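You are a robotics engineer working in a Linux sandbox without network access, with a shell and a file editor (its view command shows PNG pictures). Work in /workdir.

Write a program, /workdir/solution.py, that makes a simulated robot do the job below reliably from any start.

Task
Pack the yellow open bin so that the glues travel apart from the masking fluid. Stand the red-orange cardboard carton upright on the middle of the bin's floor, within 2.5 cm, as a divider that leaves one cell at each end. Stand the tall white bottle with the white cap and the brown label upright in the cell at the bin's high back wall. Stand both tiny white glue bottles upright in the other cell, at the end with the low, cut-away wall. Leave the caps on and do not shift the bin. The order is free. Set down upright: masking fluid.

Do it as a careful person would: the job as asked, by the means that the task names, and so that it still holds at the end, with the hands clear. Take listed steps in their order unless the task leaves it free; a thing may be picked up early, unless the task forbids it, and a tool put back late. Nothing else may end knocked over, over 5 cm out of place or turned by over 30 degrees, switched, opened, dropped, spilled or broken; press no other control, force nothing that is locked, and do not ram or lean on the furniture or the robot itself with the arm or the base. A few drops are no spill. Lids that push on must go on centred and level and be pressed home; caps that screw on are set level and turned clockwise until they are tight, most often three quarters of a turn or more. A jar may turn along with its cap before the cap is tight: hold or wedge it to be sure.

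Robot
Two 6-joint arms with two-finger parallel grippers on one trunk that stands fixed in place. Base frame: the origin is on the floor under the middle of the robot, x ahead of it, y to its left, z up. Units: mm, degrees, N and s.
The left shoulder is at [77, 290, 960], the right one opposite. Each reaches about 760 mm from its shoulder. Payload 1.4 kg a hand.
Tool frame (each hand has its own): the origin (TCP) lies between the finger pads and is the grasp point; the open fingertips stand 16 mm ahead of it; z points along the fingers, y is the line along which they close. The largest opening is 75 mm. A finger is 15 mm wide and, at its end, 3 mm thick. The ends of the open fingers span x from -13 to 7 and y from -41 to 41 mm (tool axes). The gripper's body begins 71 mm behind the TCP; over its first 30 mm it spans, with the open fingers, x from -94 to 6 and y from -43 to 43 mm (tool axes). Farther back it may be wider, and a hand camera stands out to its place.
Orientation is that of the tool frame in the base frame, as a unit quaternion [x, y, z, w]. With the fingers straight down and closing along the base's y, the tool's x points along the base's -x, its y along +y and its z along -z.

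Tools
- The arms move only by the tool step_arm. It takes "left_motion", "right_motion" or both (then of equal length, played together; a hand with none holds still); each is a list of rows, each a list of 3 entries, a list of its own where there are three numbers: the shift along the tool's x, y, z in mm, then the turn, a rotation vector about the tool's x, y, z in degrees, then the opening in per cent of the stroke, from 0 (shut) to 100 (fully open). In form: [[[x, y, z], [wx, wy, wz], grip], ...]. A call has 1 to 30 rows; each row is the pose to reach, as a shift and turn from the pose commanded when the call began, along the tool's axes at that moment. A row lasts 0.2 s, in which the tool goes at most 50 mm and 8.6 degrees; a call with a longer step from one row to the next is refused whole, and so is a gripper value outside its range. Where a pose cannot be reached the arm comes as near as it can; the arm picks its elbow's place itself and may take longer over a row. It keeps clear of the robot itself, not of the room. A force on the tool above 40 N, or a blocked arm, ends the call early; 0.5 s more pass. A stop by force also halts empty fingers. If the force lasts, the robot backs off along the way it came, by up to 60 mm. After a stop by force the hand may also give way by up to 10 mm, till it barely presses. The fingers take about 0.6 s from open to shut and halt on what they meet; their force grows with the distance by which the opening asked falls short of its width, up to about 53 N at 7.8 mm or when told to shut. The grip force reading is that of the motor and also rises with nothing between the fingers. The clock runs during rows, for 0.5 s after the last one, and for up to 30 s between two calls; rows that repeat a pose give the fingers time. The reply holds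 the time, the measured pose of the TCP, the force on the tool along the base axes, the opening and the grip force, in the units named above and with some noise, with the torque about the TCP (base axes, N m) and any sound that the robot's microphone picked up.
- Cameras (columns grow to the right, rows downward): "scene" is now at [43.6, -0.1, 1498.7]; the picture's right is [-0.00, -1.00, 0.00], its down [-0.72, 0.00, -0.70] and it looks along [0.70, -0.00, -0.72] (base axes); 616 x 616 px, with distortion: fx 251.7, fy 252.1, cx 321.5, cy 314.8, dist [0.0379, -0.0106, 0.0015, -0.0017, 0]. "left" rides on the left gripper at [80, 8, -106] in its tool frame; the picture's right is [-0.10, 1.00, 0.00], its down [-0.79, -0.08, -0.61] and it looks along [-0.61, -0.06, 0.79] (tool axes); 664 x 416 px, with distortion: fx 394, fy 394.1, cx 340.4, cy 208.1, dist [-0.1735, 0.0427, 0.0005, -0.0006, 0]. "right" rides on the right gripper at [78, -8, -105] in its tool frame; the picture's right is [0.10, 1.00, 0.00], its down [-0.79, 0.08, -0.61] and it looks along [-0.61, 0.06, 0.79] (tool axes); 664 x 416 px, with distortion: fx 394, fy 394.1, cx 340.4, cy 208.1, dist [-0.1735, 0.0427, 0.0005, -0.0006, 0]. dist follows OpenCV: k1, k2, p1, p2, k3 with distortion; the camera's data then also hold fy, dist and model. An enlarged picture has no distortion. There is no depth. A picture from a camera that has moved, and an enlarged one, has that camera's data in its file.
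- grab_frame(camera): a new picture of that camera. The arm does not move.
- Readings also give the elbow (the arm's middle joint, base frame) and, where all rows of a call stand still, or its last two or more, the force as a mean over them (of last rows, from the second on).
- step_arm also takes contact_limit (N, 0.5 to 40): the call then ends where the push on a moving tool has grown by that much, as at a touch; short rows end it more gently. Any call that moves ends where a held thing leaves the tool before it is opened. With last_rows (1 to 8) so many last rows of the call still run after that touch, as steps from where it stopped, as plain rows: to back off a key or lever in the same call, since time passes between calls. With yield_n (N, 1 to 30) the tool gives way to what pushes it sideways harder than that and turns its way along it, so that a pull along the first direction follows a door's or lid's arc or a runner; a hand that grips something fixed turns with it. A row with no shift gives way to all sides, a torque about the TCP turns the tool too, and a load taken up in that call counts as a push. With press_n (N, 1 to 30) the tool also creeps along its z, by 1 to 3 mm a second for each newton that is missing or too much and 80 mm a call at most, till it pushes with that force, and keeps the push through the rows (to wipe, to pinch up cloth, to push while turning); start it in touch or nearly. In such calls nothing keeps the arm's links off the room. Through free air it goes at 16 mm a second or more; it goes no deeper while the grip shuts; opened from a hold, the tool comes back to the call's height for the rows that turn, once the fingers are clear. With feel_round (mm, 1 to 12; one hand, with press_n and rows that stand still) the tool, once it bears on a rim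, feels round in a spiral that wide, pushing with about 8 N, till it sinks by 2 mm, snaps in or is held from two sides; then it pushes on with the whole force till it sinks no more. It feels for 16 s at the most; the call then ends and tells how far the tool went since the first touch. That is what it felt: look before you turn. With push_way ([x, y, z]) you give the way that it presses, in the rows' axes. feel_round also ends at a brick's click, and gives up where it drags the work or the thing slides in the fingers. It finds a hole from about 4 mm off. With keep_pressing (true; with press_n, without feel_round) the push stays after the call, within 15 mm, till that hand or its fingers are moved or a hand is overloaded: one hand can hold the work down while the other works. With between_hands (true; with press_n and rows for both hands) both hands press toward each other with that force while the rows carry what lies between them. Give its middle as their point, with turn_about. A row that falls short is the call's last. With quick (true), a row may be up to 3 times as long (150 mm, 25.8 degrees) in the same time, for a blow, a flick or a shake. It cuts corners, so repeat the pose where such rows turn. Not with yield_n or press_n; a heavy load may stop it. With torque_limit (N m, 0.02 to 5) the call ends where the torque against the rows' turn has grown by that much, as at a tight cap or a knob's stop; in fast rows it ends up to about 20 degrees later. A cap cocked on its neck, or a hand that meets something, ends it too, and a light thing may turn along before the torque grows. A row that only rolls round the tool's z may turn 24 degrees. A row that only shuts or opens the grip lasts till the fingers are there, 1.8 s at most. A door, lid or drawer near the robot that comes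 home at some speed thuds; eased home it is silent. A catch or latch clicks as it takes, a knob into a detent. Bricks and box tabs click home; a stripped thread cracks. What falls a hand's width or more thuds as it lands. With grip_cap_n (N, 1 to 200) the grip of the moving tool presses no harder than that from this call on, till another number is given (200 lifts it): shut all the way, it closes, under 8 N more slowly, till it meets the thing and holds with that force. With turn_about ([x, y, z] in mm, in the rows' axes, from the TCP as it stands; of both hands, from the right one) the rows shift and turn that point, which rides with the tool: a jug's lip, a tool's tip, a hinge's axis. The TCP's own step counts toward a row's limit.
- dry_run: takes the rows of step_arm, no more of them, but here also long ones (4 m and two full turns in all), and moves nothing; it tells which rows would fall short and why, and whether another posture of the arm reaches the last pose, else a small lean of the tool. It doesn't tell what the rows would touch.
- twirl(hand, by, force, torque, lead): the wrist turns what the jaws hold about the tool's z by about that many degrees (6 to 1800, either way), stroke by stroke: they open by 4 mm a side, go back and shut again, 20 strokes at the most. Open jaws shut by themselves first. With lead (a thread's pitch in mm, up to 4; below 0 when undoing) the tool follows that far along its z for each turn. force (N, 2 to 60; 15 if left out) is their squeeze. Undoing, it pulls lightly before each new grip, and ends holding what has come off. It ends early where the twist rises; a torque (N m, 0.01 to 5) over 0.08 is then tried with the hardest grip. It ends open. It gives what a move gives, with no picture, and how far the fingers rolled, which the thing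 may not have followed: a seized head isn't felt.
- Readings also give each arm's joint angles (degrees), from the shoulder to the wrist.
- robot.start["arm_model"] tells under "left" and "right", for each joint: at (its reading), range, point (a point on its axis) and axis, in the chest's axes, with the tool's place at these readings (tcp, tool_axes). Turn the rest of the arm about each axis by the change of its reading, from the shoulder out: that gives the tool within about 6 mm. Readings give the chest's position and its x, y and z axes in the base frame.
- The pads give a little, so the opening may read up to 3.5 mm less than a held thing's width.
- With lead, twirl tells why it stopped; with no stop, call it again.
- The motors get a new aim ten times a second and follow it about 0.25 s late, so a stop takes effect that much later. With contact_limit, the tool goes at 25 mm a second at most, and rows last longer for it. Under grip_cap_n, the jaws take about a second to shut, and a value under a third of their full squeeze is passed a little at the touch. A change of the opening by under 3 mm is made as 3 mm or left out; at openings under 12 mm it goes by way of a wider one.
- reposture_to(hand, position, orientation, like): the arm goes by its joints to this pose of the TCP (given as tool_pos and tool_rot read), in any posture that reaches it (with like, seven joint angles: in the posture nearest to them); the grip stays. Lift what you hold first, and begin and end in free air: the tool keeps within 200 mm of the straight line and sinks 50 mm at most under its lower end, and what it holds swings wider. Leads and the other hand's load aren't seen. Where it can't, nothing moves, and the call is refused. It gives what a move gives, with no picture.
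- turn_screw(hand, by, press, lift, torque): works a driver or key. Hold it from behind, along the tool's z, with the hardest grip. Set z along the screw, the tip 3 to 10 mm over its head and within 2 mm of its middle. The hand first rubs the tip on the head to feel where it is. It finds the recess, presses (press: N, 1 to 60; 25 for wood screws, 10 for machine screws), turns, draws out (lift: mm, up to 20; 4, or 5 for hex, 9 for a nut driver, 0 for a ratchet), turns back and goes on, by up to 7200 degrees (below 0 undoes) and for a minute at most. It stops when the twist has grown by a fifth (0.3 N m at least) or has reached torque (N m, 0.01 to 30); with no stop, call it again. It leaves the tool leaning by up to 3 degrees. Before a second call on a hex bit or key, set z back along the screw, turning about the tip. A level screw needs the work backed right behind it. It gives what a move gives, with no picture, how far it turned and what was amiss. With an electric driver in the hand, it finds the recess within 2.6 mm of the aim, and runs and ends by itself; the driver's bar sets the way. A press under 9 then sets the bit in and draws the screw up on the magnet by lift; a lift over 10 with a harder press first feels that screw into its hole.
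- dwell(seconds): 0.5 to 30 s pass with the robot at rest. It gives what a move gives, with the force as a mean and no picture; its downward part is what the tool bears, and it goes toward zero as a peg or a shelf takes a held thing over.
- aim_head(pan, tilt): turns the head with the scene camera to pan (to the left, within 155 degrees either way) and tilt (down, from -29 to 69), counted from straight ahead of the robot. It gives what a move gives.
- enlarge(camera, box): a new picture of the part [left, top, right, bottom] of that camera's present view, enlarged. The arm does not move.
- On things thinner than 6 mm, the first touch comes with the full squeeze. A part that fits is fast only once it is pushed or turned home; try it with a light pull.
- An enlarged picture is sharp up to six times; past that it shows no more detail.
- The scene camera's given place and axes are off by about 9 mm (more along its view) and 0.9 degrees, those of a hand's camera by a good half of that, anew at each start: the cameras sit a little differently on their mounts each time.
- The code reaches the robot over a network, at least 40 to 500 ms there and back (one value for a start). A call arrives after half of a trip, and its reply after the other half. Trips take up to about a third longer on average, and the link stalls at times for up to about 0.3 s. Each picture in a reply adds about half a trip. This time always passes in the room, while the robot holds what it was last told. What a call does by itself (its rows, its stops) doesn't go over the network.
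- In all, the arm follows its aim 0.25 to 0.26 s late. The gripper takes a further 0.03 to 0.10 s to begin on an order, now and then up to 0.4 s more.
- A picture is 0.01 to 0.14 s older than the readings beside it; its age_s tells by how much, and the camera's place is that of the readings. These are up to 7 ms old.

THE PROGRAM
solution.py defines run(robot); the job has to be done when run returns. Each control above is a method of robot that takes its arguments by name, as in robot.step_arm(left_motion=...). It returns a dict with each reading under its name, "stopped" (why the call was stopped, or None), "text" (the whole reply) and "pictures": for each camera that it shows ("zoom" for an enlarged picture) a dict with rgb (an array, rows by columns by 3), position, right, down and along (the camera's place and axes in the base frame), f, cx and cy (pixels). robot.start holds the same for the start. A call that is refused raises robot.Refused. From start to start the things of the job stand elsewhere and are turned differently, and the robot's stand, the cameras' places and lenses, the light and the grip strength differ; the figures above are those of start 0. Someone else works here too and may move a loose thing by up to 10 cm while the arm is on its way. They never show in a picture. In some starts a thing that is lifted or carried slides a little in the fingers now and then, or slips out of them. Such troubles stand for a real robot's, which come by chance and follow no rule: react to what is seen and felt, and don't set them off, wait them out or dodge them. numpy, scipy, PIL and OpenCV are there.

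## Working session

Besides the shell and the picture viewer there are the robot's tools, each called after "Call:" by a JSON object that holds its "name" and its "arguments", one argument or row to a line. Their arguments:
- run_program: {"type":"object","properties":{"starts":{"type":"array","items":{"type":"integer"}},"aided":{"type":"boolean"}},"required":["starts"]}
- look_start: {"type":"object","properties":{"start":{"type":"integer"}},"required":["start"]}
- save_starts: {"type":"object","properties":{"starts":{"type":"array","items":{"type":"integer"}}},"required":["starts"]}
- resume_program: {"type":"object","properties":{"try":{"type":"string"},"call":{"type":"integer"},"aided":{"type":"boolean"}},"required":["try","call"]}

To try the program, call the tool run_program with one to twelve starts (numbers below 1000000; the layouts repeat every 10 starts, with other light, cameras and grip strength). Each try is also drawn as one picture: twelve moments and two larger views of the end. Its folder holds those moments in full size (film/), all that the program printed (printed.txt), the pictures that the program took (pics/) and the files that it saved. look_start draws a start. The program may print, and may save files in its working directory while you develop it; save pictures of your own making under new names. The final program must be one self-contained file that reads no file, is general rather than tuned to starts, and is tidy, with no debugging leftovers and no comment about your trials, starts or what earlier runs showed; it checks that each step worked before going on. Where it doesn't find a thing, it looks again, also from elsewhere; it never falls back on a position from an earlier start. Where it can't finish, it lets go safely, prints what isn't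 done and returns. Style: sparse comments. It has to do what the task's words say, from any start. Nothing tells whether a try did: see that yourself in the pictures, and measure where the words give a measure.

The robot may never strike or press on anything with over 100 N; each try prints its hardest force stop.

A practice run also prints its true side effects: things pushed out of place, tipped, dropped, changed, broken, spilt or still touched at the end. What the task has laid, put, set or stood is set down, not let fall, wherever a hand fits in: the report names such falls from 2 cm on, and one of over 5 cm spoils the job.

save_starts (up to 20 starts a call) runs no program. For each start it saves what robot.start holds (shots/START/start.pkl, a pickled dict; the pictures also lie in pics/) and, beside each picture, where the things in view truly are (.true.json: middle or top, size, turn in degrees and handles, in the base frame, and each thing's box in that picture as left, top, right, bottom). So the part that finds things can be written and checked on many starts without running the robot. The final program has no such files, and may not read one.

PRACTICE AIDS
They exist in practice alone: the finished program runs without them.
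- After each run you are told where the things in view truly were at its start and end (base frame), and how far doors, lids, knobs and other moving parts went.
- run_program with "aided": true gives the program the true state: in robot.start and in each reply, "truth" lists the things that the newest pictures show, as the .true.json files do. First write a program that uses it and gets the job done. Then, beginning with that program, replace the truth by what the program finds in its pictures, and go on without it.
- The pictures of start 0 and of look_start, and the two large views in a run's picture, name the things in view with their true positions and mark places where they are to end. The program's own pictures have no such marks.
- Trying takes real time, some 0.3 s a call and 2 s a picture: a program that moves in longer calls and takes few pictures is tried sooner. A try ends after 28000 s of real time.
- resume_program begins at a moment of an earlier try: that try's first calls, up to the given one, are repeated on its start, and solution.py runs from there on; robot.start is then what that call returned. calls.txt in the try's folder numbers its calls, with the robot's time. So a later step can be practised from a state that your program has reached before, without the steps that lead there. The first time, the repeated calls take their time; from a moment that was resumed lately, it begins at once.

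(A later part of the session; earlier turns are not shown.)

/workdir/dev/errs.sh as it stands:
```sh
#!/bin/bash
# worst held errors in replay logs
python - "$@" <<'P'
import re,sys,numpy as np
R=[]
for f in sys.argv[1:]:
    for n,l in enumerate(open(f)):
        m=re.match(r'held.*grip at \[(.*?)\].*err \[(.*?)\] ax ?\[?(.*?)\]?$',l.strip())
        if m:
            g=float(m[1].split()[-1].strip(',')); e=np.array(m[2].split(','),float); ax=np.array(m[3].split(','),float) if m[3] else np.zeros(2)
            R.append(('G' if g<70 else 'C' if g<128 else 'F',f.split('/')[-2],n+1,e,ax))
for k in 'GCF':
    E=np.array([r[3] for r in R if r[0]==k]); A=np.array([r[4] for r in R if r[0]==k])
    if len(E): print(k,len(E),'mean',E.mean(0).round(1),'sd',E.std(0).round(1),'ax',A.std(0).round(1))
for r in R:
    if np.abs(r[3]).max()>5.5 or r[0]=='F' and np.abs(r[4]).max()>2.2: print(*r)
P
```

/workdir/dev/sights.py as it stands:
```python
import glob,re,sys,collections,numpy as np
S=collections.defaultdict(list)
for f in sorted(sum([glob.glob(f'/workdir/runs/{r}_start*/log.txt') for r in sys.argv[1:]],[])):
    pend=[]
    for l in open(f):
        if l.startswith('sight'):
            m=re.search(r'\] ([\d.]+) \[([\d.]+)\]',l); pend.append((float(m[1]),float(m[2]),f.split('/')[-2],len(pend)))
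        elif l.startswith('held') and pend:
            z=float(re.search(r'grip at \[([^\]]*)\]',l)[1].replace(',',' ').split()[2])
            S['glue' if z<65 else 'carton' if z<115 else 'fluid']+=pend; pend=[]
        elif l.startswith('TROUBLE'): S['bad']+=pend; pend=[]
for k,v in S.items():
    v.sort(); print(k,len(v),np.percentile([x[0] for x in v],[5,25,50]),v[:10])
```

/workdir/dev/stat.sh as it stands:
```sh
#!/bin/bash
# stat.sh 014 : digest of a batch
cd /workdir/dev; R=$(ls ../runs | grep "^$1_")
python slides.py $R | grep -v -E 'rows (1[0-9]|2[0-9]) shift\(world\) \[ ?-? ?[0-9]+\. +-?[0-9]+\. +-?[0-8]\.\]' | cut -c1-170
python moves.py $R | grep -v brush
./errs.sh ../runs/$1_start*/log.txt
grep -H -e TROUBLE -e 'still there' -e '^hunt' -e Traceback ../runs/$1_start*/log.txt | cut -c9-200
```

Call:
{"name": "run_program", "arguments": {
  "starts": [32,34,36,37,38,39,40,41],
  "aided": true
}}

```text
start 32: the program ran to its end; ended at 253 s after 184 calls; force stops 0; side effects: none; picture: runs/017_start32/film.png
truly, at the start (base frame, mm): putty carton middle [403.0, -349.0, 802.0], turned -119.0 degrees; parts bin top [390.0, -50.0, 744.0], turned 180.0 degrees; masking fluid bottle middle [516.0, -155.0, 842.0], turned -90.0 degrees; glue bottle middle [358.0, 124.0, 762.0], turned -90.0 degrees; glue bottle middle [384.0, 184.0, 762.0], turned -90.0 degrees; lid middle [358.0, 124.0, 784.0], turned -90.0 degrees; lid middle [384.0, 184.0, 784.0], turned -90.0 degrees; parts bin middle [390.0, -50.0, 802.0], turned 180.0 degrees; cool button middle [473.0, 94.0, 770.0], slid to -0.0 (shut 0.0, open 3.0); preheat button middle [476.0, 118.0, 770.0], slid to -0.0 (shut 0.0, open 3.0); print button middle [478.0, 142.0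, 770.0], slid to -0.0 (shut 0.0, open 3.0); hex driver middle [435.0, 264.0, 750.0], turned 54.0 degrees; print head middle [597.0, 181.0, 1011.0], slid to -0.0 (shut -90.0, open 30.0); lid middle [516.0, -155.0, 930.0], turned -90.0 degrees; pleated test print middle [638.0, 162.0, 913.0], turned -89.0 degrees; print bed middle [630.0, 166.0, 826.0], slid to 0.0 (shut -30.0, open 110.0)
truly, at the end (base frame, mm): putty carton middle [390.0, -46.0, 806.0], turned -90.0 degrees; masking fluid bottle middle [398.0, -112.0, 846.0], turned -47.0 degrees; glue bottle middle [375.0, 37.0, 766.0], turned 172.0 degrees; glue bottle middle [396.0, 7.0, 766.0], turned -171.0 degrees; truck body shell middle [450.0, 567.0, 892.0], turned -90.0 degrees; left rear truck wheel middle [354.0, 419.0, 793.0], turned to 0.0 degrees (shut 0.0, open 360.0); battery pack middle [428.0, 560.0, 834.0], turned -90.0 degrees; lid middle [398.0, -112.0, 934.0], turned -47.0 degrees; truck power switch middle [507.0, 538.0, 837.0], turned to -12.0 degrees (shut -12.0, open 12.0); model truck middle [450.0, 591.0, 834.0], turned -90.0 degrees; right rear truck wheel middle [546.0, 419.0, 793.0], turned to 0.0 degrees (shut 0.0, open 360.0); hex driver middle [435.0, 264.0, 750.0], turned 54.0 degrees; print head middle [597.0, 181.0, 1011.0], slid to -0.0 (shut -90.0, open 30.0); fine paint brush middle [502.0, 408.0, 743.0], turned -119.0 degrees; light bar switch middle [512.0, 304.0, 765.0], turned to 12.0 degrees (shut -12.0, open 12.0); printer gantry middle [657.0, 242.0, 1022.0], slid to -0.0 (shut -158.0, open 60.0)
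truly, parts that move: cool button slides from 0 (shut) to 3 (open) mm: -0 at the start, -0 to -0 on the way, -0 at the end; preheat button slides from 0 (shut) to 3 (open) mm: -0 at the start, -0 to -0 on the way, -0 at the end; print button slides from 0 (shut) to 3 (open) mm: -0 at the start, -0 to -0 on the way, -0 at the end; print head slides from -90 (shut) to 30 (open) mm: -0 at the start, -0 to -0 on the way, -0 at the end; print bed slides from -30 (shut) to 110 (open) mm: 0 at the start, 0 to 0 on the way, 0 at the end; left rear truck wheel turns from 0 (shut) to 360 (open) degrees: 0 at the start, 0 to 0 on the way, 0 at the end; long nose pliers handle turns from -4 (shut) to 24 (open) degrees: 0 at the start, 0 to 0 on the way, 0 at the end; right rear truck wheel turns from 0 (shut) to 360 (open) degrees: 0 at the start, 0 to 0 on the way, 0 at the end
the bin is packed

start 34: the program ran to its end; ended at 260 s after 179 calls; force stops 0; side effects: none; picture: runs/017_start34/film.png
truly, at the start (base frame, mm): putty carton middle [517.0, -239.0, 802.0], turned -105.0 degrees; parts bin top [440.0, 0.0, 744.0], turned 180.0 degrees; masking fluid bottle middle [559.0, -123.0, 842.0], turned -2.0 degrees; glue bottle middle [408.0, 174.0, 762.0], turned -90.0 degrees; glue bottle middle [434.0, 234.0, 762.0], turned -90.0 degrees; lid middle [408.0, 174.0, 784.0], turned -90.0 degrees; lid middle [434.0, 234.0, 784.0], turned -90.0 degrees; parts bin middle [440.0, 0.0, 802.0], turned 180.0 degrees; cool button middle [523.0, 144.0, 770.0], slid to -0.0 (shut 0.0, open 3.0); preheat button middle [526.0, 168.0, 770.0], slid to -0.0 (shut 0.0, open 3.0); print button middle [528.0, 192.0, 770.0], slid to -0.0 (shut 0.0, open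 3.0); hex driver middle [485.0, 314.0, 750.0], turned 54.0 degrees; print head middle [647.0, 231.0, 1011.0], slid to -0.0 (shut -90.0, open 30.0); needle file middle [571.0, 8.0, 745.0], turned 96.0 degrees; left rear truck wheel middle [404.0, 469.0, 793.0], turned to 0.0 degrees (shut 0.0, open 360.0); lid middle [559.0, -123.0, 930.0], turned -2.0 degrees
truly, at the end (base frame, mm): putty carton middle [438.0, 2.0, 806.0], turned -90.0 degrees; masking fluid bottle middle [444.0, -64.0, 846.0], turned 48.0 degrees; glue bottle middle [427.0, 89.0, 766.0], turned 172.0 degrees; glue bottle middle [448.0, 56.0, 766.0], turned -172.0 degrees; left rear truck wheel middle [404.0, 469.0, 793.0], turned to 0.0 degrees (shut 0.0, open 360.0); truck body shell middle [500.0, 617.0, 892.0], turned -90.0 degrees; battery pack middle [478.0, 610.0, 834.0], turned -90.0 degrees; long nose pliers middle [426.0, 533.0, 744.0], turned -90.0 degrees; hex driver middle [485.0, 314.0, 750.0], turned 54.0 degrees; truck power switch middle [557.0, 588.0, 837.0], turned to -12.0 degrees (shut -12.0, open 12.0); lid middle [444.0, -64.0, 934.0], turned 48.0 degrees; print head middle [647.0, 231.0, 1011.0], slid to -0.0 (shut -90.0, open 30.0); model truck middle [500.0, 641.0, 834.0], turned -90.0 degrees; light bar switch middle [562.0, 354.0, 765.0], turned to 12.0 degrees (shut -12.0, open 12.0); right rear truck wheel middle [596.0, 469.0, 793.0], turned to 0.0 degrees (shut 0.0, open 360.0)
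truly, parts that move: cool button slides from 0 (shut) to 3 (open) mm: -0 at the start, -0 to -0 on the way, -0 at the end; preheat button slides from 0 (shut) to 3 (open) mm: -0 at the start, -0 to -0 on the way, -0 at the end; print button slides from 0 (shut) to 3 (open) mm: -0 at the start, -0 to -0 on the way, -0 at the end; print head slides from -90 (shut) to 30 (open) mm: -0 at the start, -0 to -0 on the way, -0 at the end; left rear truck wheel turns from 0 (shut) to 360 (open) degrees: 0 at the start, 0 to 0 on the way, 0 at the end; long nose pliers handle turns from -4 (shut) to 24 (open) degrees: 0 at the start, 0 to 0 on the way, 0 at the end; light bar switch turns from -12 (shut) to 12 (open) degrees: 12 at the start, 12 to 12 on the way, 12 at the end; truck power switch turns from -12 (shut) to 12 (open) degrees: -12 at the start, -12 to -12 on the way, -12 at the end
the bin is packed

start 36: the program ran to its end; ended at 232 s after 204 calls; force stops 0; side effects: none; picture: runs/017_start36/film.png
truly, at the start (base frame, mm): putty carton middle [459.0, -228.0, 802.0], turned -4.0 degrees; parts bin top [440.0, 50.0, 744.0], turned -180.0 degrees; masking fluid bottle middle [532.0, -123.0, 842.0], turned 176.0 degrees; glue bottle middle [408.0, 224.0, 762.0], turned -90.0 degrees; glue bottle middle [434.0, 284.0, 762.0], turned -90.0 degrees; lid middle [408.0, 224.0, 784.0], turned -90.0 degrees; lid middle [434.0, 284.0, 784.0], turned -90.0 degrees; parts bin middle [440.0, 50.0, 802.0], turned -180.0 degrees; cool button middle [523.0, 194.0, 770.0], slid to -0.0 (shut 0.0, open 3.0); preheat button middle [526.0, 218.0, 770.0], slid to -0.0 (shut 0.0, open 3.0); print button middle [528.0, 242.0, 770.0], slid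 to -0.0 (shut 0.0, open 3.0); hex driver middle [485.0, 364.0, 750.0], turned 54.0 degrees; print head middle [647.0, 281.0, 1011.0], slid to -0.0 (shut -90.0, open 30.0); needle file middle [571.0, 58.0, 745.0], turned 96.0 degrees; pleated test print middle [688.0, 262.0, 913.0], turned -89.0 degrees; light bar switch middle [562.0, 404.0, 765.0], turned to 12.0 degrees (shut -12.0, open 12.0)
truly, at the end (base frame, mm): putty carton middle [435.0, 55.0, 806.0], turned 0.0 degrees; masking fluid bottle middle [444.0, -10.0, 846.0], turned -131.0 degrees; glue bottle middle [429.0, 136.0, 766.0], turned 172.0 degrees; glue bottle middle [450.0, 105.0, 766.0], turned -172.0 degrees; left rear truck wheel middle [404.0, 519.0, 793.0], turned to 0.0 degrees (shut 0.0, open 360.0); print head middle [647.0, 281.0, 1011.0], slid to -0.0 (shut -90.0, open 30.0); truck body shell middle [500.0, 667.0, 892.0], turned -90.0 degrees; hex driver middle [485.0, 364.0, 750.0], turned 54.0 degrees; battery pack middle [478.0, 660.0, 834.0], turned -90.0 degrees; printer gantry middle [707.0, 342.0, 1022.0], slid to -0.0 (shut -158.0, open 60.0); filament tube middle [706.0, 296.0, 1077.0]; head cable middle [708.0, 283.0, 1080.0]; light bar switch middle [562.0, 404.0, 765.0], turned to 12.0 degrees (shut -12.0, open 12.0); lid middle [429.0, 136.0, 788.0], turned 172.0 degrees; truck power switch middle [556.0, 638.0, 837.0], turned to -12.0 degrees (shut -12.0, open 12.0); preheat button middle [526.0, 218.0, 770.0], slid to -0.0 (shut 0.0, open 3.0)
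truly, parts that move: cool button slides from 0 (shut) to 3 (open) mm: -0 at the start, -0 to -0 on the way, -0 at the end; preheat button slides from 0 (shut) to 3 (open) mm: -0 at the start, -0 to -0 on the way, -0 at the end; print button slides from 0 (shut) to 3 (open) mm: -0 at the start, -0 to -0 on the way, -0 at the end; print head slides from -90 (shut) to 30 (open) mm: -0 at the start, -0 to -0 on the way, -0 at the end; light bar switch turns from -12 (shut) to 12 (open) degrees: 12 at the start, 12 to 12 on the way, 12 at the end; left rear truck wheel turns from 0 (shut) to 360 (open) degrees: 0 at the start, 0 to 0 on the way, 0 at the end; long nose pliers handle turns from -4 (shut) to 24 (open) degrees: 0 at the start, 0 to 0 on the way, 0 at the end; printer gantry slides from -158 (shut) to 60 (open) mm: -0 at the start, -0 to -0 on the way, -0 at the end
the bin is packed

start 37: the program ran to its end; ended at 237 s after 205 calls; force stops 0; side effects: none; picture: runs/017_start37/film.png
truly, at the start (base frame, mm): putty carton middle [470.0, -345.0, 802.0], turned 110.0 degrees; parts bin top [440.0, -50.0, 744.0], turned 180.0 degrees; masking fluid bottle middle [550.0, -215.0, 842.0], turned 95.0 degrees; glue bottle middle [408.0, 124.0, 762.0], turned -90.0 degrees; glue bottle middle [434.0, 184.0, 762.0], turned -90.0 degrees; lid middle [408.0, 124.0, 784.0], turned -90.0 degrees; lid middle [434.0, 184.0, 784.0], turned -90.0 degrees; parts bin middle [440.0, -50.0, 802.0], turned 180.0 degrees; cool button middle [523.0, 94.0, 770.0], slid to -0.0 (shut 0.0, open 3.0); preheat button middle [526.0, 118.0, 770.0], slid to -0.0 (shut 0.0, open 3.0); hex driver middle [485.0, 264.0, 750.0], turned 54.0 degrees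; needle file middle [571.0, -42.0, 745.0], turned 96.0 degrees; lid middle [550.0, -215.0, 930.0], turned 95.0 degrees; print head middle [647.0, 181.0, 1011.0], slid to -0.0 (shut -90.0, open 30.0); left rear truck wheel middle [404.0, 419.0, 793.0], turned to 0.0 degrees (shut 0.0, open 360.0); light bar switch middle [562.0, 304.0, 765.0], turned to 12.0 degrees (shut -12.0, open 12.0)
truly, at the end (base frame, mm): putty carton middle [441.0, -44.0, 806.0], turned 90.0 degrees; masking fluid bottle middle [444.0, -112.0, 846.0], turned 158.0 degrees; glue bottle middle [428.0, 35.0, 766.0], turned 171.0 degrees; glue bottle middle [447.0, 7.0, 766.0], turned -169.0 degrees; left rear truck wheel middle [404.0, 419.0, 793.0], turned to 0.0 degrees (shut 0.0, open 360.0); truck body shell middle [500.0, 567.0, 892.0], turned -90.0 degrees; battery pack middle [478.0, 560.0, 834.0], turned -90.0 degrees; lid middle [444.0, -112.0, 934.0], turned 158.0 degrees; truck power switch middle [557.0, 538.0, 837.0], turned to -12.0 degrees (shut -12.0, open 12.0); model truck middle [500.0, 591.0, 834.0], turned -90.0 degrees; hex driver middle [485.0, 264.0, 750.0], turned 54.0 degrees; right rear truck wheel middle [596.0, 419.0, 793.0], turned to 0.0 degrees (shut 0.0, open 360.0)
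truly, parts that move: cool button slides from 0 (shut) to 3 (open) mm: -0 at the start, -0 to -0 on the way, -0 at the end; preheat button slides from 0 (shut) to 3 (open) mm: -0 at the start, -0 to -0 on the way, -0 at the end; print head slides from -90 (shut) to 30 (open) mm: -0 at the start, -0 to -0 on the way, -0 at the end; left rear truck wheel turns from 0 (shut) to 360 (open) degrees: 0 at the start, 0 to 0 on the way, 0 at the end; light bar switch turns from -12 (shut) to 12 (open) degrees: 12 at the start, 12 to 12 on the way, 12 at the end; long nose pliers handle turns from -4 (shut) to 24 (open) degrees: 0 at the start, 0 to 0 on the way, 0 at the end; right rear truck wheel turns from 0 (shut) to 360 (open) degrees: 0 at the start, 0 to 0 on the way, 0 at the end; truck power switch turns from -12 (shut) to 12 (open) degrees: -12 at the start, -12 to -12 on the way, -12 at the end
the masking fluid is not in the fingers
the bin is packed

start 38: the program ran to its end; ended at 262 s after 180 calls; force stops 0; side effects: none; picture: runs/017_start38/film.png
truly, at the start (base frame, mm): putty carton middle [491.0, -291.0, 802.0], turned -70.0 degrees; parts bin top [440.0, 0.0, 744.0], turned 180.0 degrees; masking fluid bottle middle [566.0, -161.0, 842.0], turned 2.0 degrees; glue bottle middle [408.0, 174.0, 762.0], turned -90.0 degrees; glue bottle middle [434.0, 234.0, 762.0], turned -90.0 degrees; lid middle [408.0, 174.0, 784.0], turned -90.0 degrees; lid middle [434.0, 234.0, 784.0], turned -90.0 degrees; parts bin middle [440.0, 0.0, 802.0], turned 180.0 degrees; lid middle [566.0, -161.0, 930.0], turned 2.0 degrees; cool button middle [523.0, 144.0, 770.0], slid to -0.0 (shut 0.0, open 3.0); preheat button middle [526.0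, 168.0, 770.0], slid to -0.0 (shut 0.0, open 3.0); print button middle [528.0, 192.0, 770.0], slid to -0.0 (shut 0.0, open 3.0); hex driver middle [485.0, 314.0, 750.0], turned 54.0 degrees; print head middle [647.0, 231.0, 1011.0], slid to -0.0 (shut -90.0, open 30.0); cordless drill middle [675.0, -151.0, 870.0], turned -123.0 degrees; drill trigger middle [687.0, -133.0, 888.0], slid to -0.0 (shut 0.0, open 8.0)
truly, at the end (base frame, mm): putty carton middle [439.0, 5.0, 806.0], turned -89.0 degrees; masking fluid bottle middle [444.0, -62.0, 846.0], turned 68.0 degrees; glue bottle middle [428.0, 89.0, 766.0], turned 171.0 degrees; glue bottle middle [451.0, 58.0, 766.0], turned -172.0 degrees; left rear truck wheel middle [404.0, 469.0, 793.0], turned to 0.0 degrees (shut 0.0, open 360.0); truck body shell middle [500.0, 617.0, 892.0], turned -90.0 degrees; battery pack middle [478.0, 610.0, 834.0], turned -90.0 degrees; long nose pliers middle [426.0, 533.0, 744.0], turned -90.0 degrees; lid middle [445.0, -62.0, 934.0], turned 68.0 degrees; truck power switch middle [557.0, 588.0, 837.0], turned to -12.0 degrees (shut -12.0, open 12.0); hex driver middle [486.0, 313.0, 750.0], turned 54.0 degrees; print head middle [647.0, 231.0, 1011.0], slid to -0.0 (shut -90.0, open 30.0); model truck middle [500.0, 641.0, 834.0], turned -90.0 degrees; right rear truck wheel middle [596.0, 469.0, 793.0], turned to 0.0 degrees (shut 0.0, open 360.0); light bar switch middle [562.0, 354.0, 765.0], turned to 12.0 degrees (shut -12.0, open 12.0); fine paint brush middle [552.0, 458.0, 743.0], turned -119.0 degrees
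truly, parts that move: cool button slides from 0 (shut) to 3 (open) mm: -0 at the start, -0 to -0 on the way, -0 at the end; preheat button slides from 0 (shut) to 3 (open) mm: -0 at the start, -0 to -0 on the way, -0 at the end; print button slides from 0 (shut) to 3 (open) mm: -0 at the start, -0 to -0 on the way, -0 at the end; print head slides from -90 (shut) to 30 (open) mm: -0 at the start, -0 to -0 on the way, -0 at the end; drill trigger slides from 0 (shut) to 8 (open) mm: -0 at the start, -0 to -0 on the way, -0 at the end; left rear truck wheel turns from 0 (shut) to 360 (open) degrees: 0 at the start, 0 to 0 on the way, 0 at the end; long nose pliers handle turns from -4 (shut) to 24 (open) degrees: 0 at the start, 0 to 0 on the way, 0 at the end; truck power switch turns from -12 (shut) to 12 (open) degrees: -12 at the start, -12 to -12 on the way, -12 at the end
the bin is packed

start 39: the program ran to its end; ended at 272 s after 182 calls; force stops 0; side effects: none; picture: runs/017_start39/film.png
truly, at the start (base frame, mm): putty carton middle [432.0, -231.0, 802.0], turned 8.0 degrees; parts bin top [397.0, 45.0, 744.0], turned -176.0 degrees; masking fluid bottle middle [487.0, -156.0, 842.0], turned -89.0 degrees; glue bottle middle [358.0, 224.0, 762.0], turned -90.0 degrees; glue bottle middle [384.0, 284.0, 762.0], turned -90.0 degrees; lid middle [358.0, 224.0, 784.0], turned -90.0 degrees; lid middle [384.0, 284.0, 784.0], turned -90.0 degrees; cool button middle [473.0, 194.0, 770.0], slid to -0.0 (shut 0.0, open 3.0); preheat button middle [476.0, 218.0, 770.0], slid to -0.0 (shut 0.0, open 3.0); print button middle [478.0, 242.0, 770.0], slid to -0.0 (shut 0.0, open 3.0); hex driver middle [435.0, 364.0, 750.0],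 turned 54.0 degrees; printer power switch middle [485.0, 156.0, 765.0], turned to 12.0 degrees (shut -12.0, open 12.0); parts bin middle [397.0, 45.0, 802.0], turned -176.0 degrees; print head middle [597.0, 281.0, 1011.0], slid to -0.0 (shut -90.0, open 30.0); needle file middle [521.0, 58.0, 745.0], turned 96.0 degrees; pleated test print middle [638.0, 262.0, 913.0], turned -89.0 degrees
truly, at the end (base frame, mm): putty carton middle [396.0, 49.0, 806.0], turned 5.0 degrees; masking fluid bottle middle [407.0, -20.0, 846.0], turned -31.0 degrees; glue bottle middle [380.0, 131.0, 766.0], turned 173.0 degrees; glue bottle middle [401.0, 102.0, 766.0], turned -163.0 degrees; left rear truck wheel middle [354.0, 519.0, 793.0], turned to 0.0 degrees (shut 0.0, open 360.0); print head middle [597.0, 281.0, 1011.0], slid to -0.0 (shut -90.0, open 30.0); truck body shell middle [450.0, 667.0, 892.0], turned -90.0 degrees; hex driver middle [435.0, 364.0, 750.0], turned 54.0 degrees; battery pack middle [428.0, 660.0, 834.0], turned -90.0 degrees; printer gantry middle [657.0, 342.0, 1022.0], slid to -0.0 (shut -158.0, open 60.0); filament tube middle [656.0, 296.0, 1077.0]; head cable middle [658.0, 283.0, 1080.0]; light bar switch middle [512.0, 404.0, 765.0], turned to 12.0 degrees (shut -12.0, open 12.0); truck power switch middle [506.0, 638.0, 837.0], turned to -12.0 degrees (shut -12.0, open 12.0); right rear truck wheel middle [546.0, 519.0, 793.0], turned to 0.0 degrees (shut 0.0, open 360.0); preheat button middle [476.0, 218.0, 770.0], slid to -0.0 (shut 0.0, open 3.0)
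truly, parts that move: cool button slides from 0 (shut) to 3 (open) mm: -0 at the start, -0 to -0 on the way, -0 at the end; preheat button slides from 0 (shut) to 3 (open) mm: -0 at the start, -0 to -0 on the way, -0 at the end; print button slides from 0 (shut) to 3 (open) mm: -0 at the start, -0 to -0 on the way, -0 at the end; printer power switch turns from -12 (shut) to 12 (open) degrees: 12 at the start, 12 to 12 on the way, 12 at the end; print head slides from -90 (shut) to 30 (open) mm: -0 at the start, -0 to -0 on the way, -0 at the end; left rear truck wheel turns from 0 (shut) to 360 (open) degrees: 0 at the start, 0 to 0 on the way, 0 at the end; printer gantry slides from -158 (shut) to 60 (open) mm: -0 at the start, -0 to -0 on the way, -0 at the end; long nose pliers handle turns from -4 (shut) to 24 (open) degrees: 0 at the start, 0 to 0 on the way, 0 at the end
the bin is packed

start 40: the program ran to its end; ended at 244 s after 167 calls; force stops 0; side effects: none; picture: runs/017_start40/film.png
truly, at the start (base frame, mm): putty carton middle [429.0, -310.0, 802.0], turned -17.0 degrees; parts bin top [440.0, -50.0, 744.0], turned 180.0 degrees; masking fluid bottle middle [533.0, -225.0, 842.0], turned -96.0 degrees; glue bottle middle [408.0, 124.0, 762.0], turned -90.0 degrees; glue bottle middle [434.0, 184.0, 762.0], turned -90.0 degrees; lid middle [408.0, 124.0, 784.0], turned -90.0 degrees; lid middle [434.0, 184.0, 784.0], turned -90.0 degrees; parts bin middle [440.0, -50.0, 802.0], turned 180.0 degrees; cool button middle [523.0, 94.0, 770.0], slid to -0.0 (shut 0.0, open 3.0); preheat button middle [526.0, 118.0, 770.0], slid to -0.0 (shut 0.0, open 3.0); print button middle [528.0, 142.0, 770.0], slid to -0.0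 (shut 0.0, open 3.0); hex driver middle [485.0, 264.0, 750.0], turned 54.0 degrees; print head middle [647.0, 181.0, 1011.0], slid to -0.0 (shut -90.0, open 30.0); light bar switch middle [562.0, 304.0, 765.0], turned to 12.0 degrees (shut -12.0, open 12.0); left rear truck wheel middle [404.0, 419.0, 793.0], turned to 0.0 degrees (shut 0.0, open 360.0); pleated test print middle [688.0, 162.0, 913.0], turned -89.0 degrees
truly, at the end (base frame, mm): putty carton middle [440.0, -46.0, 806.0], turned 0.0 degrees; masking fluid bottle middle [441.0, -115.0, 846.0], turned -30.0 degrees; glue bottle middle [428.0, 37.0, 766.0], turned 172.0 degrees; glue bottle middle [449.0, 9.0, 766.0], turned -173.0 degrees; left rear truck wheel middle [404.0, 419.0, 793.0], turned to 0.0 degrees (shut 0.0, open 360.0); truck body shell middle [500.0, 567.0, 892.0], turned -90.0 degrees; battery pack middle [478.0, 560.0, 834.0], turned -90.0 degrees; lid middle [441.0, -115.0, 934.0], turned -30.0 degrees; truck power switch middle [557.0, 538.0, 837.0], turned to -12.0 degrees (shut -12.0, open 12.0); model truck middle [500.0, 591.0, 834.0], turned -90.0 degrees; hex driver middle [485.0, 264.0, 750.0], turned 54.0 degrees; right rear truck wheel middle [596.0, 419.0, 793.0], turned to 0.0 degrees (shut 0.0, open 360.0); print head middle [647.0, 181.0, 1011.0], slid to -0.0 (shut -90.0, open 30.0); fine paint brush middle [552.0, 408.0, 743.0], turned -119.0 degrees
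truly, parts that move: cool button slides from 0 (shut) to 3 (open) mm: -0 at the start, -0 to -0 on the way, -0 at the end; preheat button slides from 0 (shut) to 3 (open) mm: -0 at the start, -0 to -0 on the way, -0 at the end; print button slides from 0 (shut) to 3 (open) mm: -0 at the start, -0 to -0 on the way, -0 at the end; print head slides from -90 (shut) to 30 (open) mm: -0 at the start, -0 to -0 on the way, -0 at the end; light bar switch turns from -12 (shut) to 12 (open) degrees: 12 at the start, 12 to 12 on the way, 12 at the end; left rear truck wheel turns from 0 (shut) to 360 (open) degrees: 0 at the start, 0 to 0 on the way, 0 at the end; long nose pliers handle turns from -4 (shut) to 24 (open) degrees: 0 at the start, 0 to 0 on the way, 0 at the end; right rear truck wheel turns from 0 (shut) to 360 (open) degrees: 0 at the start, 0 to 0 on the way, 0 at the end
the bin is packed

start 41: the program ran to its end; ended at 278 s after 175 calls; force stops 0; side effects: none; picture: runs/017_start41/film.png
truly, at the start (base frame, mm): putty carton middle [433.0, -232.0, 802.0], turned -117.0 degrees; parts bin top [440.0, -50.0, 744.0], turned 180.0 degrees; masking fluid bottle middle [557.0, -257.0, 842.0], turned 89.0 degrees; glue bottle middle [408.0, 124.0, 762.0], turned -90.0 degrees; glue bottle middle [434.0, 184.0, 762.0], turned -90.0 degrees; lid middle [408.0, 124.0, 784.0], turned -90.0 degrees; lid middle [434.0, 184.0, 784.0], turned -90.0 degrees; parts bin middle [440.0, -50.0, 802.0], turned 180.0 degrees; cool button middle [523.0, 94.0, 770.0], slid to -0.0 (shut 0.0, open 3.0); preheat button middle [526.0, 118.0, 770.0], slid to -0.0 (shut 0.0, open 3.0); print button middle [528.0, 142.0, 770.0], slid to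 -0.0 (shut 0.0, open 3.0); lid middle [557.0, -257.0, 930.0], turned 89.0 degrees; print head middle [647.0, 181.0, 1011.0], slid to -0.0 (shut -90.0, open 30.0); left rear truck wheel middle [404.0, 419.0, 793.0], turned to 0.0 degrees (shut 0.0, open 360.0)
truly, at the end (base frame, mm): putty carton middle [438.0, -45.0, 806.0], turned -180.0 degrees; masking fluid bottle middle [445.0, -112.0, 846.0], turned 155.0 degrees; glue bottle middle [422.0, 40.0, 766.0], turned 173.0 degrees; glue bottle middle [453.0, 8.0, 766.0], turned -173.0 degrees; left rear truck wheel middle [404.0, 419.0, 793.0], turned to 0.0 degrees (shut 0.0, open 360.0); truck body shell middle [500.0, 567.0, 892.0], turned -90.0 degrees; battery pack middle [478.0, 560.0, 834.0], turned -90.0 degrees; long nose pliers middle [426.0, 483.0, 744.0], turned -90.0 degrees; lid middle [445.0, -112.0, 934.0], turned 155.0 degrees; truck power switch middle [557.0, 538.0, 837.0], turned to -12.0 degrees (shut -12.0, open 12.0); model truck middle [500.0, 591.0, 834.0], turned -90.0 degrees; hex driver middle [485.0, 264.0, 750.0], turned 54.0 degrees; right rear truck wheel middle [596.0, 419.0, 793.0], turned to 0.0 degrees (shut 0.0, open 360.0); print head middle [647.0, 181.0, 1011.0], slid to -0.0 (shut -90.0, open 30.0); fine paint brush middle [552.0, 408.0, 743.0], turned -119.0 degrees; light bar switch middle [562.0, 304.0, 765.0], turned to 12.0 degrees (shut -12.0, open 12.0)
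truly, parts that move: cool button slides from 0 (shut) to 3 (open) mm: -0 at the start, -0 to -0 on the way, -0 at the end; preheat button slides from 0 (shut) to 3 (open) mm: -0 at the start, -0 to -0 on the way, -0 at the end; print button slides from 0 (shut) to 3 (open) mm: -0 at the start, -0 to -0 on the way, -0 at the end; print head slides from -90 (shut) to 30 (open) mm: -0 at the start, -0 to -0 on the way, -0 at the end; left rear truck wheel turns from 0 (shut) to 360 (open) degrees: 0 at the start, 0 to 0 on the way, 0 at the end; right rear truck wheel turns from 0 (shut) to 360 (open) degrees: 0 at the start, 0 to 0 on the way, 0 at the end; truck power switch turns from -12 (shut) to 12 (open) degrees: -12 at the start, -12 to -12 on the way, -12 at the end; printer gantry slides from -158 (shut) to 60 (open) mm: -0 at the start, -0 to -0 on the way, -0 at the end
the bin is packed
```

```bash
cd /workdir/dev && ./stat.sh 017 2>&1 | cut -c1-170 | head -30; n=$(grep -n TROUBLE ../runs/017_start37/log.txt | head -1 | cut -d: -f1); sed -n "$((n-5)),$((n+7))p" ../runs/017_start37/log.txt | cut -c1-200; python sights.py 016 017 | cut -c1-220; grep -c . ../runs/017_start36/log.txt; grep -h "^touch\|^down" ../runs/01[67]_start*/log.txt | grep "^down" | sed -E 's/.*TRUE mid \[([^]]*)\] tilt ([0-9]+).*/\1 \2/' | awk '{print $3, $4}' | sort | uniq -c | sort -k2n
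```

```text
017_start36 138 putty carton rows 4 shift(world) [-0.  1. -5.] tool [4. 1. 4.] tilt 1 2 foot 11.0 w 58.5
017_start36 175 masking fluid bottle rows 8 shift(world) [ 0.  1. -5.] tool [4. 1. 3.] tilt 1 3 foot 169.0 w 54.4
017_start37 143 stopped in row 4 (right hand): the held thing left the tool; the commanded pose is now the z 1016.5
017_start37 143 masking fluid bottle rows 8 shift(world) [ -21.  -10. -149.] tool [147.  -5.  34.] tilt 0 0 foot 0.0 w 0.9
G 74 mean [0.7 0.7 1.6] sd [1.1 0.8 1. ] ax [1.1 1.1]
C 47 mean [ 1.2  2.7 -0.4] sd [1.4 1.6 1. ] ax [0. 0.]
F 43 mean [-0.1  0.7 -1.5] sd [0.8 1.1 1.4] ax [0.3 0.4]
017_start37/log.txt:TROUBLE the masking fluid is not in the fingers
PIC 38
held [ 562.6 -220.6  774.7] 0.28 grip at [  1.3  -0.2 138. ] TRUE mid [-166.0, -111.0, 135.0] tilt 0 err [1.8, -0.3, -1.7] ax [0.2, 0.2]
goal [-64.9  -0.    4. ] 75.38
route 4.0 [[563.0, -221.0, 915.0], [452.0, -119.0, 915.0]]
right 8 to [ 580.2 -220.2 1030.5] miss [ 17.1   1.1 -22.8   1.2  -7.6  -0.5] F [0.9, -0.2, 0.0] w 0.9 stopped in row 4 (right hand): the held thing left the tool; the commanded pose is now the measure
TROUBLE the masking fluid is not in the fingers
right 2 to [ 580.1 -220.1 1030.5] miss [-0.1, 0.1, 0.0, 0.06, -0.0, -0.09] F [0.5, -0.5, -0.7] w 75.0 None 175.5
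exit 0.0 [ 0.  0. 70.  0.  0.  0.]
right 5 to [ 510.  -220.3 1054.1] miss [ 1.1 -0.5  2.3  0.1 -0.4  0. ] F [ 1.6 -1.2 -0.8] w 75.0 None 177.1
right 3 to [ 507.9 -219.5 1121.4] miss [-1.2  0.3 -0.4  0.1 -0.1  0.2] F [-1.4 -2.5 -4.2] w 75.0 None 178.3
right 2 to [ 483.1 -219.5 1124.9] miss [-0.9  0.3  3.1  0.2 -0.2  0. ] F [3.9 0.6 3.1] w 75.0 None 179.3
right 9 to [ 280.2 -419.2 1099.6] miss [-0.35, 0.25, 0.24, -0.08, 0.77, -0.05] F [-1.6  3.2 -5.4] w 75.0 None 181.6
bin [451.2 -53.9 740. ] 90.38 0.81
glue 96 [0.64 0.68 0.7 ] [(0.5, 0.59, '016_start33', 2), (0.6, 1.0, '016_start32', 0), (0.63, 1.0, '016_start32', 0), (0.64, 0.81, '016_start33', 1), (0.64, 1.0, '016_start31', 2), (0.64, 1.0, '017_start32', 0), (0.64, 1
carton 48 [0.727  0.8175 0.89  ] [(0.62, 0.68, '017_start41', 1), (0.7, 0.65, '016_start31', 1), (0.72, 0.63, '017_start41', 0), (0.74, 0.62, '016_start31', 0), (0.77, 0.66, '017_start34', 2), (0.77, 0.71, '016_start32',
fluid 51 [0.68 0.75 0.8 ] [(0.62, 0.64, '017_start36', 1), (0.65, 0.61, '017_start37', 1), (0.68, 0.63, '017_start40', 1), (0.68, 0.64, '017_start36', 0), (0.69, 0.62, '016_start34', 1), (0.69, 0.62, '017_start34', 1), (
bad 3 [0.766 0.79  0.82 ] [(0.76, 0.58, '016_start32', 0), (0.82, 0.6, '016_start32', 1), (0.85, 0.47, '016_start32', 2)]
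416
      1 26.0 2
      3 26.0 0
     17 26.0 1
      1 27.0 0
      7 27.0 1
      2 28.0 1
      1 29.0 1
      7 67.0 0
      9 67.0 1
      1 104.0 5
      6 106.0 1
     10 107.0 2
```

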